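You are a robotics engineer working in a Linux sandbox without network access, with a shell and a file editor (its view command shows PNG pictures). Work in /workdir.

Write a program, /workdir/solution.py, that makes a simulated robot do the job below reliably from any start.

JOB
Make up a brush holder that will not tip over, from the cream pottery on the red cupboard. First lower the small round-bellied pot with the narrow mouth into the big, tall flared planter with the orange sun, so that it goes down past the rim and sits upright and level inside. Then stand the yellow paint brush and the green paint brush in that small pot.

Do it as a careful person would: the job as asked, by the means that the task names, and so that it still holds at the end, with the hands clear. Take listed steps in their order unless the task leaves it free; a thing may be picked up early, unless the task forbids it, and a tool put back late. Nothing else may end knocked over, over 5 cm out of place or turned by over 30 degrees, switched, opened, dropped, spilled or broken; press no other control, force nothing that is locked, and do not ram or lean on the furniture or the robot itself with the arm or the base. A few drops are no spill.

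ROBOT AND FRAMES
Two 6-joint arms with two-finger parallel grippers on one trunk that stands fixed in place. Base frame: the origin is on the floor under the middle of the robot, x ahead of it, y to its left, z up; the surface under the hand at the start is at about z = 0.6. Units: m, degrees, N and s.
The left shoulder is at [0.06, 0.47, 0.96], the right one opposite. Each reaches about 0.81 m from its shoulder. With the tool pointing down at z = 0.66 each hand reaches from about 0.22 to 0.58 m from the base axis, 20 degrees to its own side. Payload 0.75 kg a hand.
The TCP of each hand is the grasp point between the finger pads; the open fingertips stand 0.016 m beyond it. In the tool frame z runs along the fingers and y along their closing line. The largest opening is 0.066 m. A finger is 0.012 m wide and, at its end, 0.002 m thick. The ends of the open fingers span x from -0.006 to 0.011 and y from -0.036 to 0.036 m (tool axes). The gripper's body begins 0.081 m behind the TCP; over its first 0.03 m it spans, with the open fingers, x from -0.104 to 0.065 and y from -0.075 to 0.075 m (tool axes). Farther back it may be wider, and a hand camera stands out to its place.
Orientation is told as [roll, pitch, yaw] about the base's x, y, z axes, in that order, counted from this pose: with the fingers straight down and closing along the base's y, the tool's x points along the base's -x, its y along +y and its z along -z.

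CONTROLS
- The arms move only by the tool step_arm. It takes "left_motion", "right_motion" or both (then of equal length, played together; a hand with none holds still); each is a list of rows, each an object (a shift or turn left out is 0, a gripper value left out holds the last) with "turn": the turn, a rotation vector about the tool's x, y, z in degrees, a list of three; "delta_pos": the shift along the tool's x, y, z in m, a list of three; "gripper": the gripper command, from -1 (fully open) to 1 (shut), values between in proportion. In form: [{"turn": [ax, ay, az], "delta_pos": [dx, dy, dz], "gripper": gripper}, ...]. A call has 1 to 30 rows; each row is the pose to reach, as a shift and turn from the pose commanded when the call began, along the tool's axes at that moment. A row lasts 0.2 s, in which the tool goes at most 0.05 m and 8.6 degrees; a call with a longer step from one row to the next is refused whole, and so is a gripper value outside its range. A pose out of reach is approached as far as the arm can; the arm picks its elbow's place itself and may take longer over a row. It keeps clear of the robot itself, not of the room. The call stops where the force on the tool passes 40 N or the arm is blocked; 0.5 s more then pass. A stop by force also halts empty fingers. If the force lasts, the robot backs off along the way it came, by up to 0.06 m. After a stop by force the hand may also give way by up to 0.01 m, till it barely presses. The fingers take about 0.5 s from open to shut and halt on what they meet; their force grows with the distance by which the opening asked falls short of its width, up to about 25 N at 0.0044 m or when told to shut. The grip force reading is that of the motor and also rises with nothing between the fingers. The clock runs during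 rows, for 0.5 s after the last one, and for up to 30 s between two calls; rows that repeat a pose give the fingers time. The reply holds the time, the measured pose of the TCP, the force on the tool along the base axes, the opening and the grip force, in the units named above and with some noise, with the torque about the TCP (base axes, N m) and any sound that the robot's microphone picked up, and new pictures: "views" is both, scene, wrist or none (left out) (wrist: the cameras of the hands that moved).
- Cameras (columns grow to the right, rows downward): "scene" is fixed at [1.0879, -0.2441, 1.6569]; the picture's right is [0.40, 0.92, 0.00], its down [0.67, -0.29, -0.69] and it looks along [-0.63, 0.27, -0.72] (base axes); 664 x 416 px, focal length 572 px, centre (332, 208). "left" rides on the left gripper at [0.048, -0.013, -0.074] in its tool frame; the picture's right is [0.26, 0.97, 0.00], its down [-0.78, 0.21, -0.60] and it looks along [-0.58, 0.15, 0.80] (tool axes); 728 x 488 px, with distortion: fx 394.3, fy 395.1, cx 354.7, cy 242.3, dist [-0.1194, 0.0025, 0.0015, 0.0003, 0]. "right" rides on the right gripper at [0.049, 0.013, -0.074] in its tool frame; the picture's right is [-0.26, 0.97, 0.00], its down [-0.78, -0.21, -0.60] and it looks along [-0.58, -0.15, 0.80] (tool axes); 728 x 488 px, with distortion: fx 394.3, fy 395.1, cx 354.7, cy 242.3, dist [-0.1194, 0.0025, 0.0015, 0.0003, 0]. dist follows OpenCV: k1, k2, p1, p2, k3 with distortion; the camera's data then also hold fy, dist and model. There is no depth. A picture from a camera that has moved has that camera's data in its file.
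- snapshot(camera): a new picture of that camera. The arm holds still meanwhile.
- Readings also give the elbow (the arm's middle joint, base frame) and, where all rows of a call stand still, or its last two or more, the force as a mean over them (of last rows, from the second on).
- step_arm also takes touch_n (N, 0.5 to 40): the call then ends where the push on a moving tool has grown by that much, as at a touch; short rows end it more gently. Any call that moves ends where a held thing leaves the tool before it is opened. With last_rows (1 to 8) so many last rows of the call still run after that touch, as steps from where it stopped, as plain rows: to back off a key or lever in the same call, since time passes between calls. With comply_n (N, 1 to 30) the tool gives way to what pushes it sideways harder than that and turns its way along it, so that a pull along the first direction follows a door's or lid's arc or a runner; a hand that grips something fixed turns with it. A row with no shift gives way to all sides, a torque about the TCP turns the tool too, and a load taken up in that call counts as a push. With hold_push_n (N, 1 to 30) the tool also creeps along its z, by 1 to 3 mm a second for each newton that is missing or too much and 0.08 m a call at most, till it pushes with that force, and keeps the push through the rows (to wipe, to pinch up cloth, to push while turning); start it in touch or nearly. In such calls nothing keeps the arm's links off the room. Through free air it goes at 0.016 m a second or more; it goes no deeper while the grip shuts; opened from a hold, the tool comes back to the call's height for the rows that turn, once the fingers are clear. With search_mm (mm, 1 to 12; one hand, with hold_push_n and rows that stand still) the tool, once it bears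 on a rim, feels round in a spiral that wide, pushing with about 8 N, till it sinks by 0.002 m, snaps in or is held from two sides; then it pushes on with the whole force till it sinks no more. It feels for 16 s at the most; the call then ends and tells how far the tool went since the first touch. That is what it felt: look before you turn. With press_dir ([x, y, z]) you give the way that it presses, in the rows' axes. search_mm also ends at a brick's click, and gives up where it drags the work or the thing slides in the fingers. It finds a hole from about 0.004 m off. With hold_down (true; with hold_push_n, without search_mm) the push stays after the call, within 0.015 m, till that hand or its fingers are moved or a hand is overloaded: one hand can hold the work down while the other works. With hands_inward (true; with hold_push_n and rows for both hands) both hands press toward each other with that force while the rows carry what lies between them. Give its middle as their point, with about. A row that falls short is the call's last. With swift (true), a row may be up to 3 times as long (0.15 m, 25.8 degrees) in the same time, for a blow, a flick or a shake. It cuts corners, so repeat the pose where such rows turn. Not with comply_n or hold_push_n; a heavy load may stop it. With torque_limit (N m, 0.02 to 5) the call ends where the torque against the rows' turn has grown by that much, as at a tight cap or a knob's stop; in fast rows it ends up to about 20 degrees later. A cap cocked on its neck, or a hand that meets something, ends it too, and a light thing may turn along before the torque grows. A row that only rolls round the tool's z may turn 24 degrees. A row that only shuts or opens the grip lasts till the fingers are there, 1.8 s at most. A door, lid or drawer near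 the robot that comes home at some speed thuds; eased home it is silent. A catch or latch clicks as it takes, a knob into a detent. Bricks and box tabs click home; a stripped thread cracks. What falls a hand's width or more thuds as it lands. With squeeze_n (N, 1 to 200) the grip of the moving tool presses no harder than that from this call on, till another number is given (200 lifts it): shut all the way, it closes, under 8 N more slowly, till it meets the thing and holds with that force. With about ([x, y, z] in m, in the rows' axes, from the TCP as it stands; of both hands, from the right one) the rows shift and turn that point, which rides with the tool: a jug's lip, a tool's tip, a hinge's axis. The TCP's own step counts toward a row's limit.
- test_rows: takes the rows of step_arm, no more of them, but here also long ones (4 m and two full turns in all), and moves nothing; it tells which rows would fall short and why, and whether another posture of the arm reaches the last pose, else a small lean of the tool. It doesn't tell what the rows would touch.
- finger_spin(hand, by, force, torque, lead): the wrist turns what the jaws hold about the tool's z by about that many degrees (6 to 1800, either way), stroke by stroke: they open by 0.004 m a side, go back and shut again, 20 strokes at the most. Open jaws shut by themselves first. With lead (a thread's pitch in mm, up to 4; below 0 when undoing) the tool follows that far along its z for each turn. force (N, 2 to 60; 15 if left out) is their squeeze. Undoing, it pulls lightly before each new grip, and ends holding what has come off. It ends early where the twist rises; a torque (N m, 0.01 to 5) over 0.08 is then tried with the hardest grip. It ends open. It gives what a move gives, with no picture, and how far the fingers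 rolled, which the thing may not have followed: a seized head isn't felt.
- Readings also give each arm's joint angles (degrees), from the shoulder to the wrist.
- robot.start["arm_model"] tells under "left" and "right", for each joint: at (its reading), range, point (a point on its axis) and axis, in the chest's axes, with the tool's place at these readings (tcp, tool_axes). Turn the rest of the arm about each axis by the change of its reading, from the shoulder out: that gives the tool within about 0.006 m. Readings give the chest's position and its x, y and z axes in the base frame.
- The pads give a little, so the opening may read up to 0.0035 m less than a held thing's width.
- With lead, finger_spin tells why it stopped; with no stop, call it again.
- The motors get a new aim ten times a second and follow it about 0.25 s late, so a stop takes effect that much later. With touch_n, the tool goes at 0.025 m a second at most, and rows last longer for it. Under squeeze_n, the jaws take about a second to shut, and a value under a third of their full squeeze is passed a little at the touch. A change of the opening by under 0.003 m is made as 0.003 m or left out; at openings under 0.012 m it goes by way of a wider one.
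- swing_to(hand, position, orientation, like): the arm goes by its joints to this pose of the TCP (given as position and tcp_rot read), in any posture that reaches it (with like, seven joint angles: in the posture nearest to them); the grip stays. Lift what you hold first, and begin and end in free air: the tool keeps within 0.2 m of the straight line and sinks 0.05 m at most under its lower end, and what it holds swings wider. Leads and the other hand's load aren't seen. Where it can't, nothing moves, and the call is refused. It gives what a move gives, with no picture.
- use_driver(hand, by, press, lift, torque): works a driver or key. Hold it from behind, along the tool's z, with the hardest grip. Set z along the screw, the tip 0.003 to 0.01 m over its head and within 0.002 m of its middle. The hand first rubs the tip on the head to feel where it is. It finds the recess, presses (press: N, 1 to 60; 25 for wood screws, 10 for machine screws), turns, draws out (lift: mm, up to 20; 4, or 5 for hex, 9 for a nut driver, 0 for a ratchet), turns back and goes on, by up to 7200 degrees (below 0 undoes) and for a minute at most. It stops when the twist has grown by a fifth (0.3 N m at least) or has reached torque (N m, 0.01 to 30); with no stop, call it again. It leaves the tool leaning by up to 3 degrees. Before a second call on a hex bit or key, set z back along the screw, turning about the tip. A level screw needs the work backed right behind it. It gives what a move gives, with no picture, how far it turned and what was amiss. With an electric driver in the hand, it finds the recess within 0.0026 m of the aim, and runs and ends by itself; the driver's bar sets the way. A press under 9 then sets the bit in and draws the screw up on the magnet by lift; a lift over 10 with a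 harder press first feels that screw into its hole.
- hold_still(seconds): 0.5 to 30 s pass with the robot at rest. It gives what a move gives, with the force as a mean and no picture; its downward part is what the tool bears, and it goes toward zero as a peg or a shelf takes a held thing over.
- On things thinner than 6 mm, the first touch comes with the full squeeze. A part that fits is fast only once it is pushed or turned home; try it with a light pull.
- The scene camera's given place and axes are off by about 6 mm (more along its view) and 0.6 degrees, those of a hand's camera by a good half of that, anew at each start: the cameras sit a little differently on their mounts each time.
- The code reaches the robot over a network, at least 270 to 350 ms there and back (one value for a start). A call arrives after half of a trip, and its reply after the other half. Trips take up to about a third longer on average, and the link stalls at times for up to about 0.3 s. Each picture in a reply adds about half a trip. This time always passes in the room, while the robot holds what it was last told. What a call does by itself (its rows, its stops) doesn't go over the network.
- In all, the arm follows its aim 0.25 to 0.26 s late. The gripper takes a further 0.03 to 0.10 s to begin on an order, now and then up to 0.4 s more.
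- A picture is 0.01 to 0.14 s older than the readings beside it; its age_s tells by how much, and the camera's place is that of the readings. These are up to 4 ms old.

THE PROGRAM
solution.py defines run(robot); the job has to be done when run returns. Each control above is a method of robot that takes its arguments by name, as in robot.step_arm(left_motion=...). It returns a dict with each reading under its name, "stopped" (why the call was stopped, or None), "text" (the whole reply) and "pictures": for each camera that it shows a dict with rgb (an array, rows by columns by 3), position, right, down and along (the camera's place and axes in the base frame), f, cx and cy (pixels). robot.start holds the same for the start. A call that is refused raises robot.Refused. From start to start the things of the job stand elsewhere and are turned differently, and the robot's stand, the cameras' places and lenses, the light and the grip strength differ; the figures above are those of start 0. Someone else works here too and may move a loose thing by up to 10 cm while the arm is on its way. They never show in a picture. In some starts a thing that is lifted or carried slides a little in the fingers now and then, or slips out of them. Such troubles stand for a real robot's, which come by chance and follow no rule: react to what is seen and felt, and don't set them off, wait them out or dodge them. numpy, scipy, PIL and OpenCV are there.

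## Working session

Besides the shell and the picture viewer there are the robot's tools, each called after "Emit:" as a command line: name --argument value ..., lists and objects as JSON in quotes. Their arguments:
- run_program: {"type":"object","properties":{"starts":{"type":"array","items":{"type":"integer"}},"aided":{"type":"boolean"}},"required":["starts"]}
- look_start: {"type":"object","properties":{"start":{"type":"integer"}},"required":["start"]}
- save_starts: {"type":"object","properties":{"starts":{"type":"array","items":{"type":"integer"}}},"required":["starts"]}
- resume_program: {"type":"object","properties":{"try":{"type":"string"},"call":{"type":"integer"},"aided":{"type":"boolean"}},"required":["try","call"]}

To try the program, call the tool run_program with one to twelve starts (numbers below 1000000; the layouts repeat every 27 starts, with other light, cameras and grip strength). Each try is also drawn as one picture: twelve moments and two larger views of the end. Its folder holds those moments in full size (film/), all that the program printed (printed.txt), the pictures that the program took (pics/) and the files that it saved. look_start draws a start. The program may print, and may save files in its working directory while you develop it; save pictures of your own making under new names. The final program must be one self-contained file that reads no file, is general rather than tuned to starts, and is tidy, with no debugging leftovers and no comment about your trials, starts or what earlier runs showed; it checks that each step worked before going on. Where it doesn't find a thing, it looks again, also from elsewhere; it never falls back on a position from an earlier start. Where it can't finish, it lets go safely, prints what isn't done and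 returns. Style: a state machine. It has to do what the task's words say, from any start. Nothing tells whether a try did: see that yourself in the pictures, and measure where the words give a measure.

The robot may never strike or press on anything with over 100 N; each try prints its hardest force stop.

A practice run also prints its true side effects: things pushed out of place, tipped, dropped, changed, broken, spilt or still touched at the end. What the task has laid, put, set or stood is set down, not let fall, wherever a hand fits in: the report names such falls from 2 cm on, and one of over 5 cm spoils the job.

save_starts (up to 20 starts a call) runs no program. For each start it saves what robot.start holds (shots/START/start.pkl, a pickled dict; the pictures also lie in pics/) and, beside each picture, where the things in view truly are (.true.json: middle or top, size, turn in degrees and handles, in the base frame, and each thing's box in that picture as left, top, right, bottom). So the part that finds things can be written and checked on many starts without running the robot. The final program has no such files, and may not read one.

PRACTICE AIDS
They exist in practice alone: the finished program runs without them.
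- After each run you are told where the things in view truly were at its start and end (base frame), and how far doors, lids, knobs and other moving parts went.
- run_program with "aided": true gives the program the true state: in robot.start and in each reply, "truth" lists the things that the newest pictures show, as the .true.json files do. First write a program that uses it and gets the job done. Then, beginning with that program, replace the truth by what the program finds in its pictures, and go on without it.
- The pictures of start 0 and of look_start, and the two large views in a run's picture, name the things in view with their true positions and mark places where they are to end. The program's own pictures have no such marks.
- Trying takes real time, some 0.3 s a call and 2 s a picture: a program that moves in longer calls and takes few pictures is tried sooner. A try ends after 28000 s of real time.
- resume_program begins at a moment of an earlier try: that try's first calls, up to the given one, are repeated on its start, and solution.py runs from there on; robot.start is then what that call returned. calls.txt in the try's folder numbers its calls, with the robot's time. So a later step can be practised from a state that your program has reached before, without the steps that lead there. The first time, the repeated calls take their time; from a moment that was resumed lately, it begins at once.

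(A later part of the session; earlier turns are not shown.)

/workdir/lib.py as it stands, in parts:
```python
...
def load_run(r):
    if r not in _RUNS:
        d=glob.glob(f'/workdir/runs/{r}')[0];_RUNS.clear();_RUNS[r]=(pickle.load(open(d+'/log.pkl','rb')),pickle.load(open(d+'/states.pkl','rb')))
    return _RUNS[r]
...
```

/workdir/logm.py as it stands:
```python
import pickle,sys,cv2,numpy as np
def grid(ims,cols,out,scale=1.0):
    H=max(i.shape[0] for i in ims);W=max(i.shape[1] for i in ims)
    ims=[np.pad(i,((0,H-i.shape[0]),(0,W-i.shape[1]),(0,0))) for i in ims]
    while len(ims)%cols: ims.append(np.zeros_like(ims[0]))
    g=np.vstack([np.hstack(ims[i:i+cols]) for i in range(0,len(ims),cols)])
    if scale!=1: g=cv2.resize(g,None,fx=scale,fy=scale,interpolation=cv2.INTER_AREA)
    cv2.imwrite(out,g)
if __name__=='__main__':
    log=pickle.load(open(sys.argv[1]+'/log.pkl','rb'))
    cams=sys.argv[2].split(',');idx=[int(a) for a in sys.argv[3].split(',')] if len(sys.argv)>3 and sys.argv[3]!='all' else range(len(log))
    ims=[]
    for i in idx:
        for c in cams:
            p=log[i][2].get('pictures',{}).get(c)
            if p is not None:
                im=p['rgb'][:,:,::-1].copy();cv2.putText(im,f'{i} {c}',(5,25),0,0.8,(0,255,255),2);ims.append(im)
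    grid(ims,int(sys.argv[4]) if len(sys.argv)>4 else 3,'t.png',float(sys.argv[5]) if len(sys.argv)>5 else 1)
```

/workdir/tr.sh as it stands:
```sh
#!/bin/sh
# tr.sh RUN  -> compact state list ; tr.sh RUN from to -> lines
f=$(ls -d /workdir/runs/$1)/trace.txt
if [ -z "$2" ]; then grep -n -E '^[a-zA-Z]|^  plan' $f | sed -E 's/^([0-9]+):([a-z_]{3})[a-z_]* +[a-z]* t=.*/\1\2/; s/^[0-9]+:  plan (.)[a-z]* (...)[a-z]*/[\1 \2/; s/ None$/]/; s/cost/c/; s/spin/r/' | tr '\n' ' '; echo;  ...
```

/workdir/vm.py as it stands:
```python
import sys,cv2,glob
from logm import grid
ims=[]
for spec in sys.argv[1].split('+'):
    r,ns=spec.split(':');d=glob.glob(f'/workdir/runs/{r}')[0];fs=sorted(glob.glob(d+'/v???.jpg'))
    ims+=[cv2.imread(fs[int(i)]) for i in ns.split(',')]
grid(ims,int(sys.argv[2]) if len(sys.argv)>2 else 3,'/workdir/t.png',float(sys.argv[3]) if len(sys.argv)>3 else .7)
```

View /workdir/runs/010_start7/film.png

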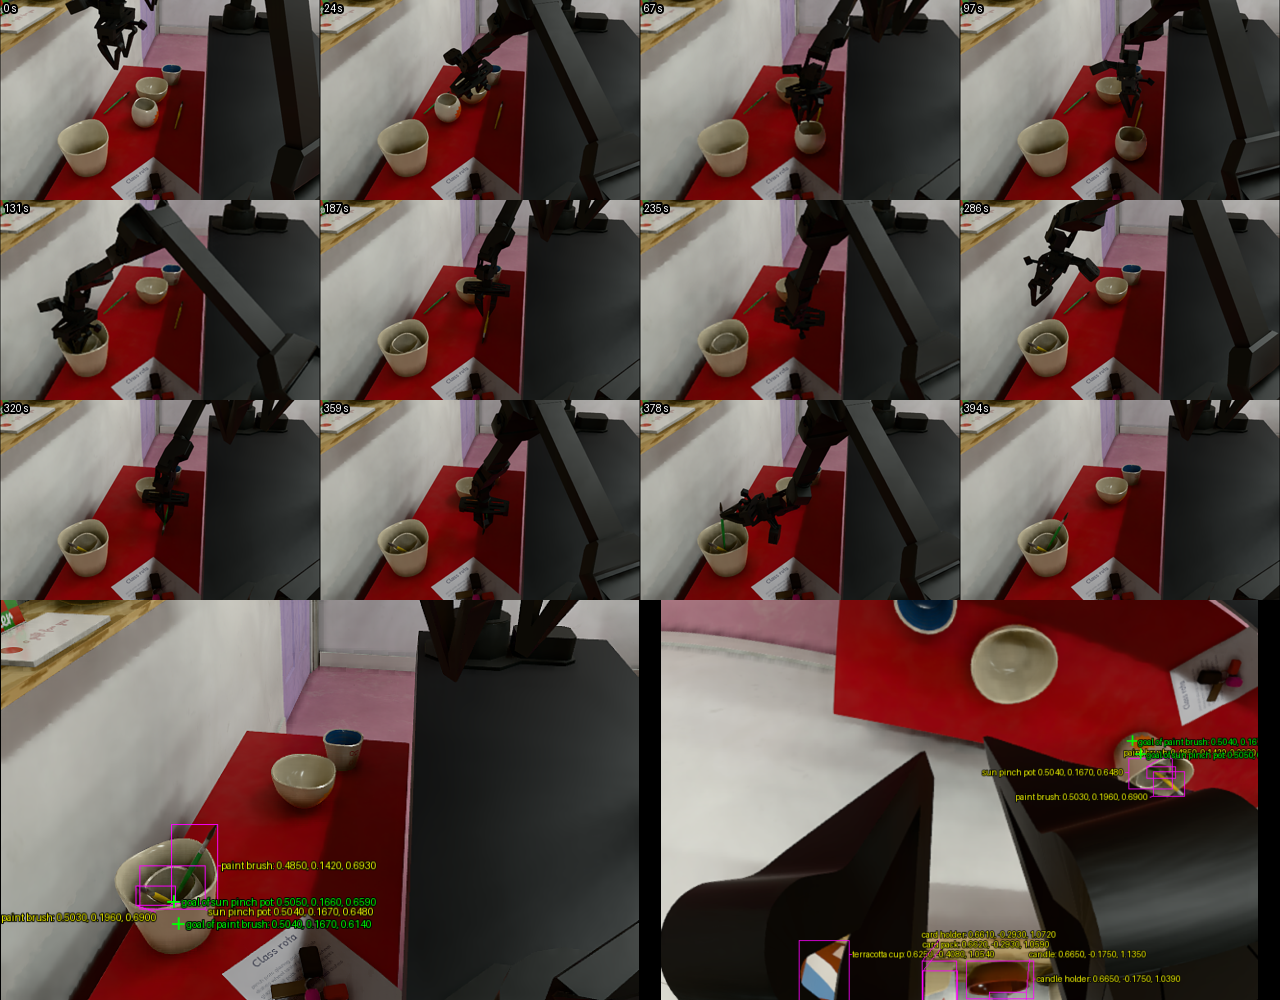

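Emit:
run_program --starts '[13,15,16,17,18,19,20,21,22,23,24,25]'

```text
start 13: the program ran to its end; ended at 181 s after 82 calls; force stops 0; side effects: none; picture: runs/011_start13/film.png
truly, at the start (base frame, m): sun pinch pot middle [0.413, 0.121, 0.641], turned -53.0 degrees; sun planter top [0.309, 0.332, 0.607], turned -132.0 degrees; paint brush middle [0.278, -0.012, 0.604], turned -40.0 degrees; sun cup top [0.413, 0.121, 0.607], turned -53.0 degrees; paint brush middle [0.515, 0.227, 0.604], turned 150.0 degrees; envelope pack middle [0.464, 0.424, 1.024], turned -45.0 degrees; striped mug middle [0.368, 0.565, 1.051], turned -45.0 degrees; voucher stand middle [0.519, 0.487, 1.105], turned -45.0 degrees; sun planter middle [0.309, 0.332, 0.657], turned -132.0 degrees; saucer middle [0.618, 0.322, 1.03], turned -53.0 degrees; cream bud vase middle [0.618, 0.322, 1.078], turned -53.0 degrees; glazed vase middle [0.255, 0.679, 1.086], turned 88.0 degrees; sun bowl middle [0.52, 0.017, 0.636], turned -65.0 degrees; key bunch middle [0.148, 0.269, 0.61], turned -25.0 degrees; rota sheet middle [0.139, 0.262, 0.601], its own corners [[0.024, 0.328, 0.601], [0.045, 0.169, 0.6], [0.253, 0.197, 0.605], [0.232, 0.355, 0.6]], 100% lying open; doodled cup middle [0.587, -0.134, 0.635], turned -53.0 degrees
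truly, at the end (base frame, m): sun pinch pot middle [0.309, 0.331, 0.648], turned 35.0 degrees; sun planter top [0.309, 0.332, 0.607], turned -132.0 degrees; paint brush middle [0.334, 0.346, 0.689], turned 32.0 degrees; sun cup top [0.309, 0.331, 0.614], turned 35.0 degrees; paint brush middle [0.338, 0.336, 0.693], turned 31.0 degrees; envelope pack middle [0.464, 0.424, 1.024], turned -45.0 degrees; striped mug middle [0.368, 0.565, 1.051], turned -45.0 degrees; voucher stand middle [0.519, 0.487, 1.105], turned -45.0 degrees; glazed vase middle [0.255, 0.679, 1.086], turned 88.0 degrees; sun planter middle [0.309, 0.332, 0.656], turned -132.0 degrees; saucer middle [0.618, 0.322, 1.03], turned -53.0 degrees; cream bud vase middle [0.618, 0.322, 1.078], turned -53.0 degrees; glazed pinch pot middle [0.17, 0.764, 1.051], turned -126.0 degrees; key bunch middle [0.148, 0.269, 0.61], turned -25.0 degrees; rota sheet middle [0.139, 0.262, 0.601], its own corners [[0.024, 0.328, 0.601], [0.045, 0.169, 0.6], [0.253, 0.197, 0.605], [0.232, 0.355, 0.6]], 100% lying open
truly, parts that move: red cupboard right door turns from 0 (shut) to 110 (open) degrees: 0 at the start, 0 to 0 on the way, 0 at the end
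Done: the pot sits in the planter and both brushes stand in it

start 15: the program ran to its end; ended at 215 s after 94 calls; force stops 0; side effects: none; picture: runs/011_start15/film.png
truly, at the start (base frame, m): sun pinch pot middle [0.378, -0.057, 0.641], turned -98.0 degrees; sun planter top [0.454, 0.137, 0.607], turned -5.0 degrees; paint brush middle [0.222, 0.021, 0.604], turned 120.0 degrees; sun cup top [0.378, -0.057, 0.607], turned -98.0 degrees; paint brush middle [0.525, -0.134, 0.604], turned -60.0 degrees; envelope pack middle [0.628, 0.122, 1.024], turned -90.0 degrees; sun planter middle [0.454, 0.137, 0.657], turned -5.0 degrees; candle holder middle [0.665, -0.175, 1.039], turned -90.0 degrees; card pack middle [0.662, -0.294, 1.059], turned -90.0 degrees; card holder middle [0.661, -0.294, 1.072], turned -90.0 degrees; saucer middle [0.665, -0.06, 1.03], turned -98.0 degrees; striped mug middle [0.66, 0.29, 1.051], turned -90.0 degrees; cream bud vase middle [0.665, -0.06, 1.078], turned -98.0 degrees; terracotta cup middle [0.625, -0.408, 1.054], turned -98.0 degrees; key bunch middle [0.295, 0.236, 0.61], turned -70.0 degrees; rota sheet middle [0.283, 0.237, 0.601], its own corners [[0.249, 0.365, 0.601], [0.152, 0.238, 0.6], [0.318, 0.11, 0.605], [0.415, 0.237, 0.6]], 100% lying open
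truly, at the end (base frame, m): sun pinch pot middle [0.458, 0.138, 0.648], turned -9.0 degrees; sun planter top [0.454, 0.137, 0.607], turned -5.0 degrees; paint brush middle [0.428, 0.139, 0.69], turned -171.0 degrees; sun cup top [0.458, 0.138, 0.614], turned -9.0 degrees; paint brush middle [0.486, 0.127, 0.691], turned -11.0 degrees; terracotta cup middle [0.625, -0.408, 1.054], turned -98.0 degrees; striped mug middle [0.66, 0.29, 1.051], turned -90.0 degrees; card pack middle [0.662, -0.294, 1.059], turned -90.0 degrees; card holder middle [0.661, -0.294, 1.072], turned -90.0 degrees; envelope pack middle [0.628, 0.122, 1.024], turned -90.0 degrees; candle middle [0.665, -0.175, 1.135], turned -90.0 degrees; candle holder middle [0.665, -0.175, 1.039], turned -90.0 degrees; pink bud vase middle [0.69, -0.483, 1.096], turned -98.0 degrees
Done: the pot sits in the planter and both brushes stand in it

start 16: the program ran to its end; ended at 160 s after 74 calls; force stops 0; side effects: none; picture: runs/011_start16/film.png
truly, at the start (base frame, m): sun pinch pot middle [0.438, 0.066, 0.641], turned 43.0 degrees; sun planter top [0.365, 0.205, 0.607], turned -53.0 degrees; paint brush middle [0.286, 0.002, 0.604], turned 118.0 degrees; paint brush middle [0.577, 0.164, 0.604], turned 129.0 degrees; envelope pack middle [0.499, 0.389, 1.024], turned -45.0 degrees; saucer middle [0.654, 0.287, 1.03], turned -53.0 degrees; voucher stand middle [0.554, 0.451, 1.105], turned -45.0 degrees; striped mug middle [0.403, 0.53, 1.051], turned -45.0 degrees; cream bud vase middle [0.654, 0.287, 1.078], turned -53.0 degrees; sun planter middle [0.365, 0.205, 0.657], turned -53.0 degrees; candle holder middle [0.736, 0.205, 1.039], turned -45.0 degrees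; key bunch middle [0.183, 0.234, 0.61], turned -25.0 degrees; rota sheet middle [0.174, 0.227, 0.601], its own corners [[0.06, 0.292, 0.601], [0.08, 0.134, 0.6], [0.289, 0.161, 0.605], [0.267, 0.32, 0.6]], 100% lying open; sun bowl middle [0.555, -0.019, 0.636], turned -65.0 degrees
truly, at the end (base frame, m): sun pinch pot middle [0.367, 0.206, 0.648], turned 94.0 degrees; sun planter top [0.365, 0.205, 0.607], turned -53.0 degrees; paint brush middle [0.346, 0.226, 0.689], turned 135.0 degrees; sun cup top [0.367, 0.206, 0.614], turned 94.0 degrees; paint brush middle [0.392, 0.188, 0.692], turned -15.0 degrees; striped mug middle [0.403, 0.53, 1.051], turned -45.0 degrees; envelope pack middle [0.499, 0.389, 1.024], turned -45.0 degrees; voucher stand middle [0.554, 0.451, 1.105], turned -45.0 degrees; cream bud vase middle [0.654, 0.287, 1.078], turned -53.0 degrees; saucer middle [0.654, 0.287, 1.03], turned -53.0 degrees
truly, parts that move: red cupboard right door turns from 0 (shut) to 110 (open) degrees: 0 at the start, 0 to 0 on the way, 0 at the end
Done: the pot sits in the planter and both brushes stand in it

start 17: the program ran to its end; ended at 190 s after 85 calls; force stops 0; side effects: none; picture: runs/011_start17/film.png
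truly, at the start (base frame, m): sun pinch pot middle [0.413, 0.121, 0.641], turned -53.0 degrees; sun planter top [0.359, 0.306, 0.607], turned -124.0 degrees; paint brush middle [0.277, 0.043, 0.604], turned 125.0 degrees; paint brush middle [0.547, 0.209, 0.604], turned -21.0 degrees; envelope pack middle [0.464, 0.424, 1.024], turned -45.0 degrees; saucer middle [0.618, 0.322, 1.03], turned -53.0 degrees; voucher stand middle [0.519, 0.487, 1.105], turned -45.0 degrees; cream bud vase middle [0.618, 0.322, 1.078], turned -53.0 degrees; striped mug middle [0.368, 0.566, 1.051], turned -45.0 degrees; sun planter middle [0.359, 0.306, 0.657], turned -124.0 degrees; candle holder middle [0.7, 0.241, 1.039], turned -45.0 degrees; sun bowl middle [0.52, 0.017, 0.636], turned -65.0 degrees; key bunch middle [0.147, 0.269, 0.61], turned -25.0 degrees; rota sheet middle [0.139, 0.262, 0.601], its own corners [[0.024, 0.328, 0.601], [0.045, 0.169, 0.6], [0.253, 0.197, 0.605], [0.232, 0.355, 0.6]], 100% lying open
truly, at the end (base frame, m): sun pinch pot middle [0.362, 0.304, 0.648], turned 34.0 degrees; sun planter top [0.359, 0.306, 0.607], turned -124.0 degrees; paint brush middle [0.392, 0.301, 0.69], turned -2.0 degrees; sun cup top [0.362, 0.304, 0.614], turned 34.0 degrees; paint brush middle [0.332, 0.306, 0.694], turned 151.0 degrees; envelope pack middle [0.464, 0.424, 1.024], turned -45.0 degrees; striped mug middle [0.368, 0.566, 1.051], turned -45.0 degrees; voucher stand middle [0.519, 0.487, 1.105], turned -45.0 degrees; cream bud vase middle [0.618, 0.322, 1.078], turned -53.0 degrees; saucer middle [0.618, 0.322, 1.03], turned -53.0 degrees; sun planter middle [0.359, 0.306, 0.656], turned -124.0 degrees
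truly, parts that move: red cupboard right door turns from 0 (shut) to 110 (open) degrees: 0 at the start, 0 to 0 on the way, 0 at the end
Done: the pot sits in the planter and both brushes stand in it

start 18: the program ran to its end; ended at 231 s after 102 calls; force stops 0; side effects: none; picture: runs/011_start18/film.png
truly, at the start (base frame, m): sun pinch pot middle [0.454, 0.158, 0.641], turned -43.0 degrees; sun planter top [0.33, 0.241, 0.607], turned -53.0 degrees; paint brush middle [0.398, -0.037, 0.604], turned -58.0 degrees; sun cup top [0.454, 0.158, 0.607], turned -43.0 degrees; paint brush middle [0.528, 0.23, 0.604], turned -37.0 degrees; envelope pack middle [0.464, 0.424, 1.024], turned -45.0 degrees; saucer middle [0.618, 0.322, 1.03], turned -53.0 degrees; voucher stand middle [0.519, 0.487, 1.105], turned -45.0 degrees; cream bud vase middle [0.618, 0.322, 1.078], turned -53.0 degrees; sun planter middle [0.33, 0.241, 0.657], turned -53.0 degrees; candle holder middle [0.7, 0.24, 1.039], turned -45.0 degrees; candle middle [0.7, 0.24, 1.135], turned -45.0 degrees; sun bowl middle [0.52, 0.017, 0.636], turned -65.0 degrees; key bunch middle [0.148, 0.269, 0.61], turned -25.0 degrees; doodled cup middle [0.587, -0.134, 0.635], turned -53.0 degrees; rota sheet middle [0.139, 0.262, 0.601], its own corners [[0.024, 0.328, 0.601], [0.045, 0.169, 0.6], [0.253, 0.197, 0.605], [0.232, 0.355, 0.6]], 100% lying open
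truly, at the end (base frame, m): sun pinch pot middle [0.33, 0.239, 0.648], turned 6.0 degrees; sun planter top [0.33, 0.241, 0.607], turned -53.0 degrees; paint brush middle [0.303, 0.229, 0.689], turned -162.0 degrees; sun cup top [0.33, 0.239, 0.614], turned 6.0 degrees; paint brush middle [0.357, 0.249, 0.693], turned 1.0 degrees; envelope pack middle [0.464, 0.424, 1.024], turned -45.0 degrees; voucher stand middle [0.519, 0.487, 1.105], turned -45.0 degrees; cream bud vase middle [0.618, 0.322, 1.078], turned -53.0 degrees; saucer middle [0.618, 0.322, 1.03], turned -53.0 degrees
truly, parts that move: red cupboard right door turns from 0 (shut) to 110 (open) degrees: 0 at the start, 0 to 0 on the way, 0 at the end
Setback: the green is not between the fingers
Done: the pot sits in the planter and both brushes stand in it

start 19: the program ran to its end; ended at 200 s after 89 calls; force stops 0; side effects: none; picture: runs/011_start19/film.png
truly, at the start (base frame, m): sun pinch pot middle [0.449, 0.085, 0.641], turned -53.0 degrees; sun planter top [0.365, 0.205, 0.607], turned -53.0 degrees; paint brush middle [0.373, -0.068, 0.604], turned 103.0 degrees; sun cup top [0.449, 0.085, 0.607], turned -53.0 degrees; paint brush middle [0.491, 0.262, 0.604], turned -46.0 degrees; envelope pack middle [0.499, 0.389, 1.024], turned -45.0 degrees; saucer middle [0.654, 0.287, 1.03], turned -53.0 degrees; voucher stand middle [0.554, 0.451, 1.105], turned -45.0 degrees; cream bud vase middle [0.654, 0.287, 1.078], turned -53.0 degrees; striped mug middle [0.403, 0.53, 1.051], turned -45.0 degrees; candle holder middle [0.736, 0.205, 1.039], turned -45.0 degrees; candle middle [0.736, 0.205, 1.135], turned -45.0 degrees; sun planter middle [0.365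, 0.205, 0.657], turned -53.0 degrees; glazed vase middle [0.29, 0.643, 1.086], turned 88.0 degrees; card pack middle [0.817, 0.119, 1.059], turned -45.0 degrees; card holder middle [0.816, 0.119, 1.072], turned -45.0 degrees
truly, at the end (base frame, m): sun pinch pot middle [0.368, 0.202, 0.648], turned -11.0 degrees; sun planter top [0.365, 0.205, 0.607], turned -53.0 degrees; paint brush middle [0.396, 0.194, 0.689], turned -15.0 degrees; sun cup top [0.368, 0.202, 0.614], turned -11.0 degrees; paint brush middle [0.392, 0.185, 0.693], turned -12.0 degrees; striped mug middle [0.403, 0.53, 1.051], turned -45.0 degrees; envelope pack middle [0.499, 0.389, 1.024], turned -45.0 degrees; glazed vase middle [0.29, 0.643, 1.086], turned 88.0 degrees; voucher stand middle [0.554, 0.451, 1.105], turned -45.0 degrees; glazed pinch pot middle [0.205, 0.728, 1.051], turned -126.0 degrees; cream bud vase middle [0.654, 0.287, 1.078], turned -53.0 degrees; saucer middle [0.654, 0.287, 1.03], turned -53.0 degrees
truly, parts that move: red cupboard right door turns from 0 (shut) to 110 (open) degrees: 0 at the start, 0 to 0 on the way, 0 at the end
Done: the pot sits in the planter and both brushes stand in it

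start 20: the program ran to its end; ended at 253 s after 111 calls; force stops 0; side effects: none; picture: runs/011_start20/film.png
truly, at the start (base frame, m): sun pinch pot middle [0.401, -0.208, 0.641], turned 88.0 degrees; sun planter top [0.523, 0.015, 0.607], turned -53.0 degrees; paint brush middle [0.237, -0.134, 0.604], turned -81.0 degrees; sun cup top [0.401, -0.208, 0.607], turned 88.0 degrees; paint brush middle [0.56, -0.316, 0.604], turned 78.0 degrees; candle holder middle [0.715, -0.325, 1.039], turned -90.0 degrees; card pack middle [0.712, -0.443, 1.059], turned -90.0 degrees; card holder middle [0.711, -0.443, 1.072], turned -90.0 degrees; candle middle [0.715, -0.325, 1.135], turned -90.0 degrees; terracotta cup middle [0.675, -0.558, 1.054], turned -98.0 degrees; key bunch middle [0.345, 0.086, 0.61], turned -70.0 degrees; saucer middle [0.715, -0.209, 1.03], turned -98.0 degrees; rota sheet middle [0.333, 0.087, 0.601], its own corners [[0.299, 0.215, 0.601], [0.202, 0.088, 0.6], [0.368, -0.04, 0.605], [0.465, 0.087, 0.6]], 100% lying open; cream bud vase middle [0.715, -0.209, 1.078], turned -98.0 degrees; sun planter middle [0.523, 0.015, 0.657], turned -53.0 degrees; sun bowl middle [0.429, -0.356, 0.636], turned -110.0 degrees
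truly, at the end (base frame, m): sun pinch pot middle [0.503, 0.028, 0.648], turned 135.0 degrees; sun planter top [0.502, 0.03, 0.607], turned -48.0 degrees; paint brush middle [0.479, 0.045, 0.689], turned 153.0 degrees; sun cup top [0.503, 0.028, 0.614], turned 135.0 degrees; paint brush middle [0.523, 0.006, 0.691], turned -34.0 degrees; glazed vase middle [0.71, 0.3, 1.086], turned 43.0 degrees
Done: the pot sits in the planter and both brushes stand in it

start 21: the program ran to its end; ended at 177 s after 73 calls; force stops 0; side effects: none; picture: runs/011_start21/film.png
truly, at the start (base frame, m): sun pinch pot middle [0.378, -0.307, 0.641], turned -98.0 degrees; paint brush middle [0.241, -0.406, 0.604], turned 86.0 degrees; sun cup top [0.378, -0.307, 0.607], turned -98.0 degrees; paint brush middle [0.518, -0.371, 0.604], turned -78.0 degrees; sun bowl middle [0.379, -0.456, 0.636], turned -110.0 degrees; candle holder middle [0.665, -0.425, 1.039], turned -90.0 degrees; card pack middle [0.662, -0.543, 1.059], turned -90.0 degrees; card holder middle [0.661, -0.543, 1.072], turned -90.0 degrees; saucer middle [0.665, -0.309, 1.03], turned -98.0 degrees; key bunch middle [0.295, -0.014, 0.61], turned -70.0 degrees; doodled cup middle [0.32, -0.61, 0.635], turned -98.0 degrees; terracotta cup middle [0.625, -0.658, 1.054], turned -98.0 degrees; rota sheet middle [0.283, -0.013, 0.601], its own corners [[0.249, 0.115, 0.601], [0.152, -0.012, 0.6], [0.318, -0.14, 0.605], [0.415, -0.013, 0.6]], 100% lying open; cream bud vase middle [0.665, -0.309, 1.078], turned -98.0 degrees; candle middle [0.665, -0.425, 1.135], turned -90.0 degrees; envelope pack middle [0.628, -0.128, 1.024], turned -90.0 degrees
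truly, at the end (base frame, m): sun pinch pot middle [0.486, -0.115, 0.648], turned -140.0 degrees; paint brush middle [0.494, -0.144, 0.689], turned -74.0 degrees; paint brush middle [0.47, -0.09, 0.694], turned 145.0 degrees; glazed pinch pot middle [0.66, 0.32, 1.051], turned -171.0 degrees; sun bowl middle [0.379, -0.456, 0.636], turned -110.0 degrees; saucer middle [0.665, -0.309, 1.03], turned -98.0 degrees; candle holder middle [0.665, -0.425, 1.039], turned -90.0 degrees; cream bud vase middle [0.665, -0.309, 1.078], turned -98.0 degrees; candle middle [0.665, -0.425, 1.135], turned -90.0 degrees; glazed vase middle [0.66, 0.2, 1.086], turned 43.0 degrees; envelope pack middle [0.628, -0.128, 1.024], turned -90.0 degrees; card pack middle [0.662, -0.543, 1.059], turned -90.0 degrees; card holder middle [0.661, -0.543, 1.072], turned -90.0 degrees
truly, parts that move: red cupboard right door turns from 0 (shut) to 110 (open) degrees: 0 at the start, 0 to 0 on the way, 0 at the end
Done: the pot sits in the planter and both brushes stand in it

start 22: the program ran to its end; ended at 214 s after 97 calls; force stops 0; side effects: none; picture: runs/011_start22/film.png
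truly, at the start (base frame, m): sun pinch pot middle [0.413, 0.121, 0.641], turned -53.0 degrees; sun planter top [0.33, 0.241, 0.607], turned -53.0 degrees; paint brush middle [0.403, -0.059, 0.604], turned -34.0 degrees; paint brush middle [0.569, 0.162, 0.604], turned 132.0 degrees; envelope pack middle [0.464, 0.424, 1.024], turned -45.0 degrees; voucher stand middle [0.519, 0.487, 1.105], turned -45.0 degrees; striped mug middle [0.368, 0.565, 1.051], turned -45.0 degrees; saucer middle [0.618, 0.322, 1.03], turned -53.0 degrees; cream bud vase middle [0.618, 0.322, 1.078], turned -53.0 degrees; sun planter middle [0.33, 0.241, 0.657], turned -53.0 degrees; sun bowl middle [0.52, 0.017, 0.636], turned -65.0 degrees; candle holder middle [0.7, 0.24, 1.039], turned -45.0 degrees; candle middle [0.7, 0.24, 1.135], turned -45.0 degrees; doodled cup middle [0.587, -0.134, 0.635], turned -53.0 degrees; key bunch middle [0.148, 0.269, 0.61], turned -25.0 degrees; rota sheet middle [0.139, 0.262, 0.601], its own corners [[0.024, 0.328, 0.601], [0.045, 0.169, 0.6], [0.253, 0.197, 0.605], [0.232, 0.355, 0.6]], 100% lying open
truly, at the end (base frame, m): sun pinch pot middle [0.33, 0.239, 0.648], turned 26.0 degrees; sun planter top [0.33, 0.241, 0.607], turned -53.0 degrees; paint brush middle [0.301, 0.247, 0.691], turned 178.0 degrees; sun cup top [0.33, 0.239, 0.614], turned 26.0 degrees; paint brush middle [0.362, 0.231, 0.702], turned -8.0 degrees; envelope pack middle [0.464, 0.424, 1.024], turned -45.0 degrees; striped mug middle [0.368, 0.565, 1.051], turned -45.0 degrees; voucher stand middle [0.519, 0.487, 1.105], turned -45.0 degrees; cream bud vase middle [0.618, 0.322, 1.078], turned -53.0 degrees; saucer middle [0.618, 0.322, 1.03], turned -53.0 degrees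; candle middle [0.7, 0.24, 1.135], turned -45.0 degrees; candle holder middle [0.7, 0.24, 1.039], turned -45.0 degrees
truly, parts that move: red cupboard right door turns from 0 (shut) to 110 (open) degrees: 0 at the start, 0 to 0 on the way, 0 at the end
Done: the pot sits in the planter and both brushes stand in it

start 23: the program ran to its end; ended at 155 s after 72 calls; force stops 0; side effects: none; picture: runs/011_start23/film.png
truly, at the start (base frame, m): sun pinch pot middle [0.343, -0.205, 0.641], turned -3.0 degrees; sun planter top [0.502, -0.038, 0.607], turned -116.0 degrees; paint brush middle [0.249, -0.282, 0.604], turned 73.0 degrees; sun cup top [0.343, -0.205, 0.607], turned -3.0 degrees; paint brush middle [0.538, -0.324, 0.604], turned -101.0 degrees; terracotta cup middle [0.625, -0.558, 1.054], turned -98.0 degrees; card pack middle [0.662, -0.443, 1.059], turned -90.0 degrees; card holder middle [0.661, -0.443, 1.072], turned -90.0 degrees; candle holder middle [0.665, -0.325, 1.039], turned -90.0 degrees; candle middle [0.665, -0.325, 1.135], turned -90.0 degrees; sun planter middle [0.502, -0.038, 0.657], turned -116.0 degrees; pink bud vase middle [0.69, -0.633, 1.096], turned -98.0 degrees; key bunch middle [0.295, 0.086, 0.61], turned -70.0 degrees; rota sheet middle [0.283, 0.087, 0.601], its own corners [[0.249, 0.215, 0.601], [0.152, 0.088, 0.6], [0.318, -0.04, 0.605], [0.415, 0.087, 0.6]], 100% lying open; doodled cup middle [0.32, -0.51, 0.635], turned -98.0 degrees; sun bowl middle [0.379, -0.356, 0.636], turned -110.0 degrees
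truly, at the end (base frame, m): sun pinch pot middle [0.501, -0.038, 0.648], turned -58.0 degrees; sun planter top [0.502, -0.038, 0.607], turned -116.0 degrees; paint brush middle [0.472, -0.03, 0.689], turned 164.0 degrees; sun cup top [0.501, -0.038, 0.614], turned -58.0 degrees; paint brush middle [0.476, -0.059, 0.702], turned -167.0 degrees; candle middle [0.665, -0.325, 1.135], turned -90.0 degrees; candle holder middle [0.665, -0.325, 1.039], turned -90.0 degrees; card pack middle [0.662, -0.443, 1.059], turned -90.0 degrees; card holder middle [0.661, -0.443, 1.072], turned -90.0 degrees; terracotta cup middle [0.625, -0.558, 1.054], turned -98.0 degrees; cream bud vase middle [0.665, -0.209, 1.078], turned -98.0 degrees; saucer middle [0.665, -0.209, 1.03], turned -98.0 degrees
Done: the pot sits in the planter and both brushes stand in it

start 24: the program ran to its end; ended at 185 s after 82 calls; force stops 0; side effects: none; picture: runs/011_start24/film.png
truly, at the start (base frame, m): sun pinch pot middle [0.413, 0.121, 0.641], turned -53.0 degrees; sun planter top [0.357, 0.364, 0.607], turned -146.0 degrees; paint brush middle [0.282, -0.009, 0.604], turned 145.0 degrees; sun cup top [0.413, 0.121, 0.607], turned -53.0 degrees; paint brush middle [0.424, 0.27, 0.604], turned 53.0 degrees; envelope pack middle [0.464, 0.424, 1.024], turned -45.0 degrees; voucher stand middle [0.519, 0.487, 1.105], turned -45.0 degrees; sun planter middle [0.357, 0.364, 0.657], turned -146.0 degrees; saucer middle [0.618, 0.322, 1.03], turned -53.0 degrees; sun bowl middle [0.52, 0.017, 0.636], turned -65.0 degrees; key bunch middle [0.147, 0.269, 0.61], turned -25.0 degrees; rota sheet middle [0.139, 0.262, 0.601], its own corners [[0.024, 0.328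, 0.601], [0.045, 0.169, 0.6], [0.253, 0.197, 0.605], [0.232, 0.355, 0.6]], 100% lying open
truly, at the end (base frame, m): sun pinch pot middle [0.357, 0.362, 0.648], turned 74.0 degrees; sun planter top [0.357, 0.364, 0.607], turned -146.0 degrees; paint brush middle [0.334, 0.384, 0.702], turned 136.0 degrees; sun cup top [0.357, 0.362, 0.614], turned 74.0 degrees; paint brush middle [0.388, 0.362, 0.691], turned 14.0 degrees; envelope pack middle [0.464, 0.424, 1.024], turned -45.0 degrees; voucher stand middle [0.519, 0.487, 1.105], turned -45.0 degrees; saucer middle [0.618, 0.322, 1.03], turned -53.0 degrees; sun planter middle [0.357, 0.364, 0.656], turned -146.0 degrees
truly, parts that move: red cupboard right door turns from 0 (shut) to 110 (open) degrees: 0 at the start, 0 to 0 on the way, 0 at the end
Setback: the left arm stopped in row 4 (left hand): the held thing left the tool; the commanded pose is now the measured one
Done: the pot sits in the planter and both brushes stand in it

start 25: the program ran to its end; ended at 290 s after 125 calls; force stops 0; side effects: none; picture: runs/011_start25/film.png
truly, at the start (base frame, m): sun pinch pot middle [0.428, -0.257, 0.641], turned -98.0 degrees; paint brush middle [0.255, -0.265, 0.604], turned -108.0 degrees; sun cup top [0.428, -0.257, 0.607], turned -98.0 degrees; paint brush middle [0.558, -0.293, 0.604], turned 84.0 degrees; key bunch middle [0.345, 0.036, 0.61], turned -70.0 degrees; rota sheet middle [0.333, 0.037, 0.601], its own corners [[0.299, 0.165, 0.601], [0.202, 0.038, 0.6], [0.368, -0.09, 0.605], [0.465, 0.037, 0.6]], 100% lying open; sun bowl middle [0.429, -0.406, 0.636], turned -110.0 degrees; doodled cup middle [0.37, -0.56, 0.635], turned -98.0 degrees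; sun planter middle [0.527, -0.07, 0.657], turned -127.0 degrees; envelope pack middle [0.678, -0.078, 1.024], turned -90.0 degrees
truly, at the end (base frame, m): sun pinch pot middle [0.529, -0.069, 0.648], turned 59.0 degrees; paint brush middle [0.505, -0.052, 0.689], turned 150.0 degrees; paint brush middle [0.533, -0.101, 0.702], turned -60.0 degrees
truly, parts that move: red cupboard right door turns from 0 (shut) to 110 (open) degrees: 0 at the start, 0 to 0 on the way, 0 at the end
Setback: the right arm stopped in row 6 (right hand): the held thing left the tool; the commanded pose is now the measured one
Done: the pot sits in the planter and both brushes stand in it
```

```bash
cd /workdir; for s in 18 24 25; do ./tr.sh 011_start$s | grep -o '.\{0,120\}SETBACK.\{0,160\}'; done; n=$(grep -n SETBACK runs/011_start18/trace.txt | cut -d: -f1); ./tr.sh 011_start18 $((n-12)) $((n+12)); echo; n=$(grep -n SETBACK runs/011_start24/trace.txt | cut -d: -f1); ./tr.sh 011_start24 $((n-4)) $((n+5)); echo;  n=$(grep -n SETBACK runs/011_start25/trace.txt | cut -d: -f1); ./tr.sh 011_start25 $((n-4)) $((n+5))
```

```text
 r10 c4.6] 52app 58gra 64lif 68car 73low 80rel 82ins 86dec [l gre s122 p-15f r0 c3.9 [427.9 120.  604. ] 88app 94gra 98:SETBACK the green is not between the fingers 99rec 103dec [l gre s79 p-25f r0 c6.5 [272.1  30.  604. ] 105app 109gra 113lif 117car 121low 125rel 129dec [l gre s140 p15
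1sur 8dec 12dec [l pot g0 r0 c2.9] 14app 19gra 22lif 26car 28:SETBACK the left arm stopped in row 4 (left hand): the held thing left the tool; the commanded pose is now the measured one 29rec 32dec [l pot g0 r0 c2.9] 34app 38gra 
1sur 8dec 12dec [r pot g21 r30 c3.7] 14app 18gra 21lif 25car 27:SETBACK the right arm stopped in row 6 (right hand): the held thing left the tool; the commanded pose is now the measured one 28rec 31dec [r pot g21 r10 c3.7] 33app 37
decide yellow t=129 w 66.0 65.8
 plan left green s122 p-15f spin0 cost3.9 [427.9 120. 604. ]
approach green t=129 w 66.0 65.8
 c58 r err [-1. -2.8 4. ] 0.8deg q [30 -32 26 -1 84 6] F [9.7 6.4 6. ] w65.8 
 c59 l legs2 err [-0.9 -3.2 -1.6] 0.3deg q [-26 58 -16 -7 35 16] F [-17.2 8.3 9. ] w32.0 
 v33 s pot@[332,244,605]t1 pla[331,244,600] yel@[309,233,684]t39y-167 gre[528,231,604]t90y-38 pot25/38 pla36/41 yel9/9 gre18/18
 v34 l pot@[332,244,605]t1 pla[331,244,600] yel@[309,232,684]t39y-167 gre[528,231,604]t90y-37 gre5/5
 c61 l err [0. 1. -2.7] 0.3deg q [-26 58 -16 -7 35 16] F [18.4 -8.9 -9.8] w32.0 
grasp green t=143 w 32.0 65.8
 c62 l err [0.6 0.8 0.8] 0.2deg q [-26 64 -20 -8 32 17] F [-16.6 7.5 10.6] w32.0 
 c63 l err [1.6 -0.2 2.1] 0.5deg q [-26 66 -21 -8 31 17] F [-15.7 7.4 11.5] w32.0 
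 v35 l pot@[332,244,605]t1 pla[331,244,600] yel@[309,232,684]t39y-167 gre[571,171,604]t90y-37 gre10/15
SETBACK the green is not between the fingers
recover green t=148 w 32.0 65.8
 c65 l err [-2.4 1.3 -3.6] 0.8deg q [-26 58 -16 -8 34 16] F [18.2 -7.2 -12.4] w32.0 
 v36 s pot@[332,244,605]t1 pla[331,244,600] yel@[309,232,684]t40y-168 gre[568,170,604]t90y-37 pot25/38 pla35/41 yel9/9 gre18/18
 v37 l pot@[332,244,605]t1 pla[331,244,600] yel@[309,232,684]t40y-168 gre[569,170,604]t90y-37 gre9/13
decide green t=152 w 32.0 65.8
 plan left green s79 p-25f spin0 cost6.5 [272.1 30. 604. ]
approach green t=152 w 32.0 65.8
 c67 l err [2.3 0.9 2.6] 0.2deg q [-28 57 -13 -12 22 18] F [5.7 -2.2 5.2] w32.0 
 v38 s pot@[332,244,605]t1 pla[331,244,600] yel@[309,232,685]t41y-168 gre[568,170,604]t90y-37 pot25/38 pla35/41 yel9/9 gre18/18
 v39 l pot@[332,244,605]t1 pla[331,244,600] yel@[309,232,685]t41y-168 gre[568,171,604]t90y-37 gre9/9
grasp green t=156 w 32.0 65.8
 c69 l err [0.6 -0.8 0.4] 0.4deg q [-28 64 -16 -14 18 19] F [-14.9 7.6 9.4] w32.0 

 v9 s pot*[410,130,628]t5 pla[348,364,600] yel[274,-7,604]t90y145 gre[438,301,603]t90y53 pot41/89 pla3/54 yel18/18 gre4/12
 v10 l pot*[411,129,629]t5 pla[348,364,600] yel[275,-7,604]t90y145 gre[438,301,603]t90y53 pot52/111 yel1/8
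carry pot t=38 w 4.4 66.0
 c17 l legs2 err [106.8 -214.4 -54.6] 96.3deg q [-42 38 5 22 39 3] F [3. -4.6 2.5] w0.0 
SETBACK the left arm stopped in row 4 (left hand): the held thing left the tool; the commanded pose is now the measured one
recover pot t=43 w 0.0 66.0
 v11 s pot[474,161,600] pla[348,364,600] yel[275,-7,604]t90y145 gre[438,301,603]t90y53 pot83/85 pla16/54 yel18/18 gre13/18
 v12 l pot[475,161,600] pla[349,364,600] yel[275,-7,604]t90y145 gre[439,301,603]t90y53 pot151/180
decide pot t=45 w 34.1 66.0
 plan left pot g0 spin0 cost2.9 None

 v9 s pot*[435,-243,621]t14 pla[529,-68,600] yel[262,-265,604]t90y-107 gre[562,-290,604]t90y84 pot17/83 pla44/53 yel12/18 gre18/18
 v10 r pot*[436,-244,623]t13 pla[529,-69,600] yel[263,-265,604]t90y-107 gre[562,-290,604]t90y84 pot97/188 pla12/21 gre6/18
carry pot t=38 w 66.0 5.1
 c17 r legs2 err [10.6 247.9 64.7] 47.0deg q [11 40 3 48 32 43] F [-1.3 -0.3 4.9] w0.0 
SETBACK the right arm stopped in row 6 (right hand): the held thing left the tool; the commanded pose is now the measured one
recover pot t=42 w 66.0 0.0
 v11 s pot? pla[529,-69,600] yel[263,-265,604]t90y-107 gre[578,-302,604]t90y-107 pla44/53 yel7/18 gre12/18
 v12 r pot[562,-225,600] pla[529,-69,600] yel[262,-265,604]t90y-108 gre[578,-302,604]t90y-107 pot74/121 gre3/9
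decide pot t=46 w 66.0 34.0
 plan right pot g21 spin10 cost3.7 None
```

```bash
cd /workdir && ./tr.sh 010_start10 27 58; echo; ./tr.sh 010_start12 110 126
```

```text
carry pot t=34 w 6.3 65.9
 c17 l legs2 err [1.1 0.2 3.9] 0.5deg q [-37 24 18 23 50 11] F [10.7 -7.9 -11. ] w6.3 
 v11 s pot*[384,271,732]t6 pla[376,274,600] yel[441,-154,604]t90y156 gre[540,184,604]t90y-179 pot57/96 pla31/50 yel18/18 gre1/10
 v12 l pot*[383,271,733]t6 pla[376,274,600] yel[441,-154,604]t90y156 gre[540,184,604]t90y-179 pot48/110 pla3/3 yel0/16 gre4/9
 c19 l err [1.1 -1.8 2.2] 0.9deg q [-36 27 14 19 56 17] F [-10.9 7. -0.6] w6.3 
lower pot t=44 w 6.3 65.9
 c20 l err [3. 0.3 -0.2] 0.7deg q [-36 36 14 22 48 12] F [-8.9 6.5 4. ] w6.3 
 c21 l err [-2.8 1.5 -1.5] 0.7deg q [-36 36 14 21 48 13] F [11.2 -7.6 -11. ] w6.3 
 c22 l err [2.7 -2.6 1.8] 0.4deg q [-36 36 13 21 48 13] F [2.4 -2.6 -11.2] w6.3 
 v13 s pot*[394,266,671]t10 pla[375,274,600] yel[440,-154,604]t90y156 gre[539,184,604]t90y-179 pot46/92 pla30/56 yel18/18 gre2/18
 v14 l pot*[389,265,676]t9 pla[376,274,600] yel[441,-154,604]t90y156 gre[540,185,604]t90y-179 pot40/109 pla10/26 gre5/16
 c24 l err [0.4 -0.3 2.1] 0.3deg q [-35 48 4 18 52 19] F [-12.1 8.1 5.6] w6.3 
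 c25 l err [4.5 -2.3 8.8] 0.7deg q [-35 50 3 19 52 19] F [-12.9 7.3 22.8] w6.3 
 v15 l pot*[381,274,612]t1 pla[376,274,600] yel[441,-154,604]t90y156 gre[540,185,604]t90y-179 pot22/106 pla0/24 gre0/10
 c27 l err [6. -2.1 9.2] 1.0deg q [-35 50 2 19 52 19] F [-5.9 3.7 20.7] w6.3 
 v16 l pot*[380,268,613]t5 pla[376,274,600] yel[441,-154,604]t90y156 gre[540,185,604]t90y-179 pot24/105 pla0/23 gre0/11
 c29 l err [2.7 -4.1 6.9] 0.5deg q [-37 50 3 23 53 11] F [-0.7 -0.7 12.8] w6.3 
release pot t=62 w 6.3 65.9
 c31 l err [3.4 -0.4 2.4] 0.3deg q [-38 47 2 21 57 12] F [-0.5 2.7 -8.5] w18.2 
 c32 l err [-0. -0.8 1.9] 0.1deg q [-38 41 2 20 62 13] F [10.7 -8.9 -8.5] w18.2 
inspect pot t=68 w 18.2 65.9
 c33 l err [0.6 -0.5 0.6] 0.6deg q [-45 33 1 23 78 66] F [0.8 0.2 -7.1] w65.5 
 v17 s pot? pla? yel[441,-154,604]t90y156 gre[540,185,604]t90y-179 yel18/18 gre13/18
 v18 l pot@[390,280,609]t9 pla[388,271,600] yel[441,-154,604]t90y156 gre[540,184,604]t90y-179 pot48/48 pla103/140 gre14/18
 c35 l err [-1. -0.2 1.9] 0.5deg q [-38 19 -2 10 93 32] F [-0.3 -0.1 -7.6] w65.5 
 v19 s pot@[386,278,606]t5 pla[389,272,600] yel[441,-154,604]t90y156 gre[540,185,604]t90y-179 pot38/48 pla38/66 yel18/18 gre16/16
 v20 l pot@[386,277,606]t5 pla[389,272,600] yel[441,-154,604]t90y156 gre[540,185,604]t90y-179 pot48/48 pla99/110 yel12/12 gre18/18
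decide pot t=77 w 65.5 65.9
 c37 l legs2 err [-1.6 -0.8 0.4] 0.5deg q [-17 -46 24 1 99 -3] F [5.1 -3.1 9. ] w65.5 
 c38 r err [-0.9 0.1 -4.1] 0.8deg q [30 24 15 34 39 89] F [-13.6 -7.1 4.5] w65.9 
 v21 s pot@[386,277,605]t5 pla[389,272,600] yel[441,-153,604]t90y156 gre[540,185,604]t90y-179 pot39/48 pla38/66 yel18/18 gre16/16
 v22 r pot@[386,277,605]t5 pla[389,272,600] yel[443,-153,604]t90y156 gre[540,186,603]t90y-179 yel18/18

decide green t=169 w 66.0 66.0
 plan left green s55 p-15 spin-10 cost7.4 [440. 325. 604.]
approach green t=169 w 66.0 66.0
 c71 l legs3 err [2.9 1.5 1.1] 0.6deg q [-23 57 -13 -27 40 -138] F [4.9 -2.5 2.6] w32.0 
 v42 s pot@[389,146,605]t7 pla[380,145,600] yel@[353,137,688]t37y-168 gre[545,169,604]t90y-49 pot37/45 pla42/53 yel11/12 gre18/18
 v43 l pot@[389,146,605]t7 pla[380,145,600] yel@[354,137,688]t37y-168 gre[545,169,604]t90y-49 pot0/16 pla23/60 yel0/4 gre14/14
grasp green t=181 w 32.0 66.0
 c73 l err [-6.9 1.9 -4. ] 1.2deg q [-24 64 -16 -28 38 -138] F [-15.3 7. 9.6] w32.0 
 c74 l err [-1.4 0.1 -1.6] 0.4deg q [-24 64 -17 -28 38 -138] F [-17.5 6.8 9.2] w32.0 
 c75 l err [1.2 0.5 3.3] 0.3deg q [-23 66 -18 -28 37 -137] F [-11.9 6.4 11.5] w31.3 
 v44 l pot@[389,146,605]t7 pla[380,145,600] yel@[354,137,688]t37y-168 gre[536,98,604]t90y-43 pla8/26 gre10/10
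SETBACK the green is not between the fingers
recover green t=188 w 31.6 66.0
 c77 l err [4.5 -0.7 4. ] 0.8deg q [-23 56 -14 -26 41 -140] F [13.7 -5.7 -10.4] w32.0 
 v45 s pot@[389,146,605]t7 pla[380,145,600] yel@[354,137,688]t38y-168 gre[535,97,604]t90y-43 pot37/45 pla42/53 yel11/12 gre13/18
 v46 l pot@[390,146,605]t8 pla[380,145,600] yel@[354,137,688]t38y-168 gre[534,97,604]t90y-43 pot2/23 pla26/71 yel0/8 gre11/12
decide green t=192 w 32.0 66.0
```

```bash
cd /workdir && python3 -c "
from lib import *
for r,h in (('011_start24','left'),('011_start25','right')):
    L,S=load_run(r)
    for i in range(11,20):
        n,k,o=L[i]
        if h+'_position' in o: print(i,n,o['clock'],o[h+'_position'],o[h+'_tcp_rot'],o[h+'_grip_width'],o[h+'_grip_force'],o[h+'_contact_force'],o.get('stopped'))
    print(L[17][2]['text'][:900])
"; python3 vm.py 011_start25:8,9,10,11,12+011_start24:10 3 .6
```

```text
11 step_arm 31.4 [0.4491, 0.1224, 0.6787] [18.6, -2.2, -85.5] 0.0341 0.0 [-10.4, 10.5, 6.6] None
12 step_arm 32.5 [0.4494, 0.1223, 0.6788] [18.6, -2.2, -85.5] 0.0341 0.0 [-8.9, 9.5, 7.0] None
13 step_arm 34.6 [0.4495, 0.1222, 0.6784] [18.4, -2.3, -85.6] 0.0052 27.8 [-9.5, 7.6, 7.3] None
14 step_arm 36.8 [0.4464, 0.1268, 0.7117] [17.7, -1.3, -85.9] 0.0044 26.8 [10.5, -12.1, -13.0] None
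15 step_arm 38.0 [0.4463, 0.1271, 0.7119] [17.7, -1.3, -85.9] 0.0044 27.3 [9.0, -11.7, -13.7] None
16 step_arm 41.5 [0.4462, 0.18, 0.7585] [15.7, -3.9, -61.9] 0.0 20.8 [1.4, -1.9, 0.2] stopped in row 4 (left hand): the held thing left the tool; the commanded pose is now the measured one
17 swing_to 42.6 [0.4454, 0.1807, 0.7577] [15.6, -3.8, -61.8] 0.0 21.1 [3.0, -4.6, 2.5] None
18 step_arm 44.2 [0.4449, 0.1808, 0.7573] [15.5, -3.8, -61.9] 0.0341 0.0 [-0.8, 0.7, 3.1] None
19 step_arm 45.3 [0.4449, 0.1811, 0.7571] [15.5, -3.7, -61.9] 0.0341 0.0 [-1.8, 0.0, 3.7] None
clock: 42.6
left_position: [0.4454, 0.1807, 0.7577]
left_tcp_rot: [15.6, -3.8, -61.8]
left_contact_force: [3.0, -4.6, 2.5]
left_moment: [0.21, 0.05, -0.03]
left_grip_width: 0.0
left_grip_force: 21.1
left_joint angles: [42.4, 38.5, 0.0, 95.3, -21.6, 39.3, -3.0]
left_elbow: [0.232, 0.312, 1.1578]
right_position: [0.2664, -0.3564, 1.0763]
right_tcp_rot: [-0.9, -10.2, 31.8]
right_contact_force: [-1.9, -0.7, -1.8]
right_moment: [0.06, -0.13, 0.01]
right_grip_width: 0.066
right_grip_force: 0.0
right_joint angles: [29.2, -30.1, 0.0, 115.6, -0.4, 84.3, -2.6]
right_elbow: [-0.026, -0.518, 1.249]
chest position: [0.0002, -0.0001, 0.9601]
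chest axes: [[1.0, 0.0, 0.0], [0.0, 1.0, 0.0], [0.0, 0.0, 1.0]]
11 step_arm 31.3 [0.4635, -0.2374, 0.6827] [20.8, 22.2, -52.0] 0.034 0.0 [-10.9, -5.2, 9.1] None
12 step_arm 32.4 [0.4638, -0.2372, 0.6827] [20.9, 22.1, -52.0] 0.034 0.0 [-10.6, -4.1, 8.8] None
13 step_arm 34.5 [0.4646, -0.2364, 0.6828] [21.0, 22.2, -51.7] 0.006 29.8 [-13.6, -4.5, 9.8] None
14 step_arm 36.6 [0.4592, -0.2385, 0.7107] [19.2, 22.3, -51.6] 0.0051 29.9 [13.2, 5.3, -16.3] None
15 step_arm 37.7 [0.459, -0.2386, 0.7108] [19.2, 22.4, -51.6] 0.0051 30.0 [12.4, 3.7, -16.0] None
16 step_arm 41.4 [0.5673, -0.2949, 0.7751] [26.8, 19.2, -65.9] 0.0 23.2 [5.1, 0.2, -0.1] stopped in row 6 (right hand): the held thing left the tool; the commanded pose is now the measured one
17 swing_to 42.5 [0.5672, -0.2948, 0.7751] [26.7, 19.3, -65.9] 0.0 23.4 [-1.3, -0.3, 4.9] None
18 step_arm 44.4 [0.5666, -0.2952, 0.7744] [26.6, 19.1, -65.9] 0.034 0.1 [-4.6, -0.8, -0.7] None
19 step_arm 45.5 [0.5667, -0.2951, 0.7745] [26.6, 19.1, -65.9] 0.034 0.0 [-3.7, 0.0, -0.4] None
clock: 42.5
left_position: [0.2633, 0.3539, 1.0782]
left_tcp_rot: [1.1, -10.9, -28.2]
left_contact_force: [1.5, 1.1, 3.3]
left_moment: [0.11, 0.4, 0.02]
left_grip_width: 0.066
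left_grip_force: 0.0
left_joint angles: [31.1, -30.7, 0.0, 115.8, -1.6, 84.2, 2.9]
left_elbow: [-0.0271, 0.523, 1.2481]
right_position: [0.5672, -0.2948, 0.7751]
right_tcp_rot: [26.7, 19.3, -65.9]
right_contact_force: [-1.3, -0.3, 4.9]
right_moment: [-0.1, -0.1, -0.02]
right_grip_width: 0.0
right_grip_force: 23.4
right_joint angles: [10.7, 40.4, 0.0, 93.2, 47.7, 32.0, 43.1]
right_elbow: [0.2961, -0.4261, 1.1501]
chest position: [0.0001, 0.0002, 0.9599]
chest axes: [[1.0, 0.0, 0.0], [0.0, 1.0, 0.0], [0.0, 0.0, 1.0]]
```

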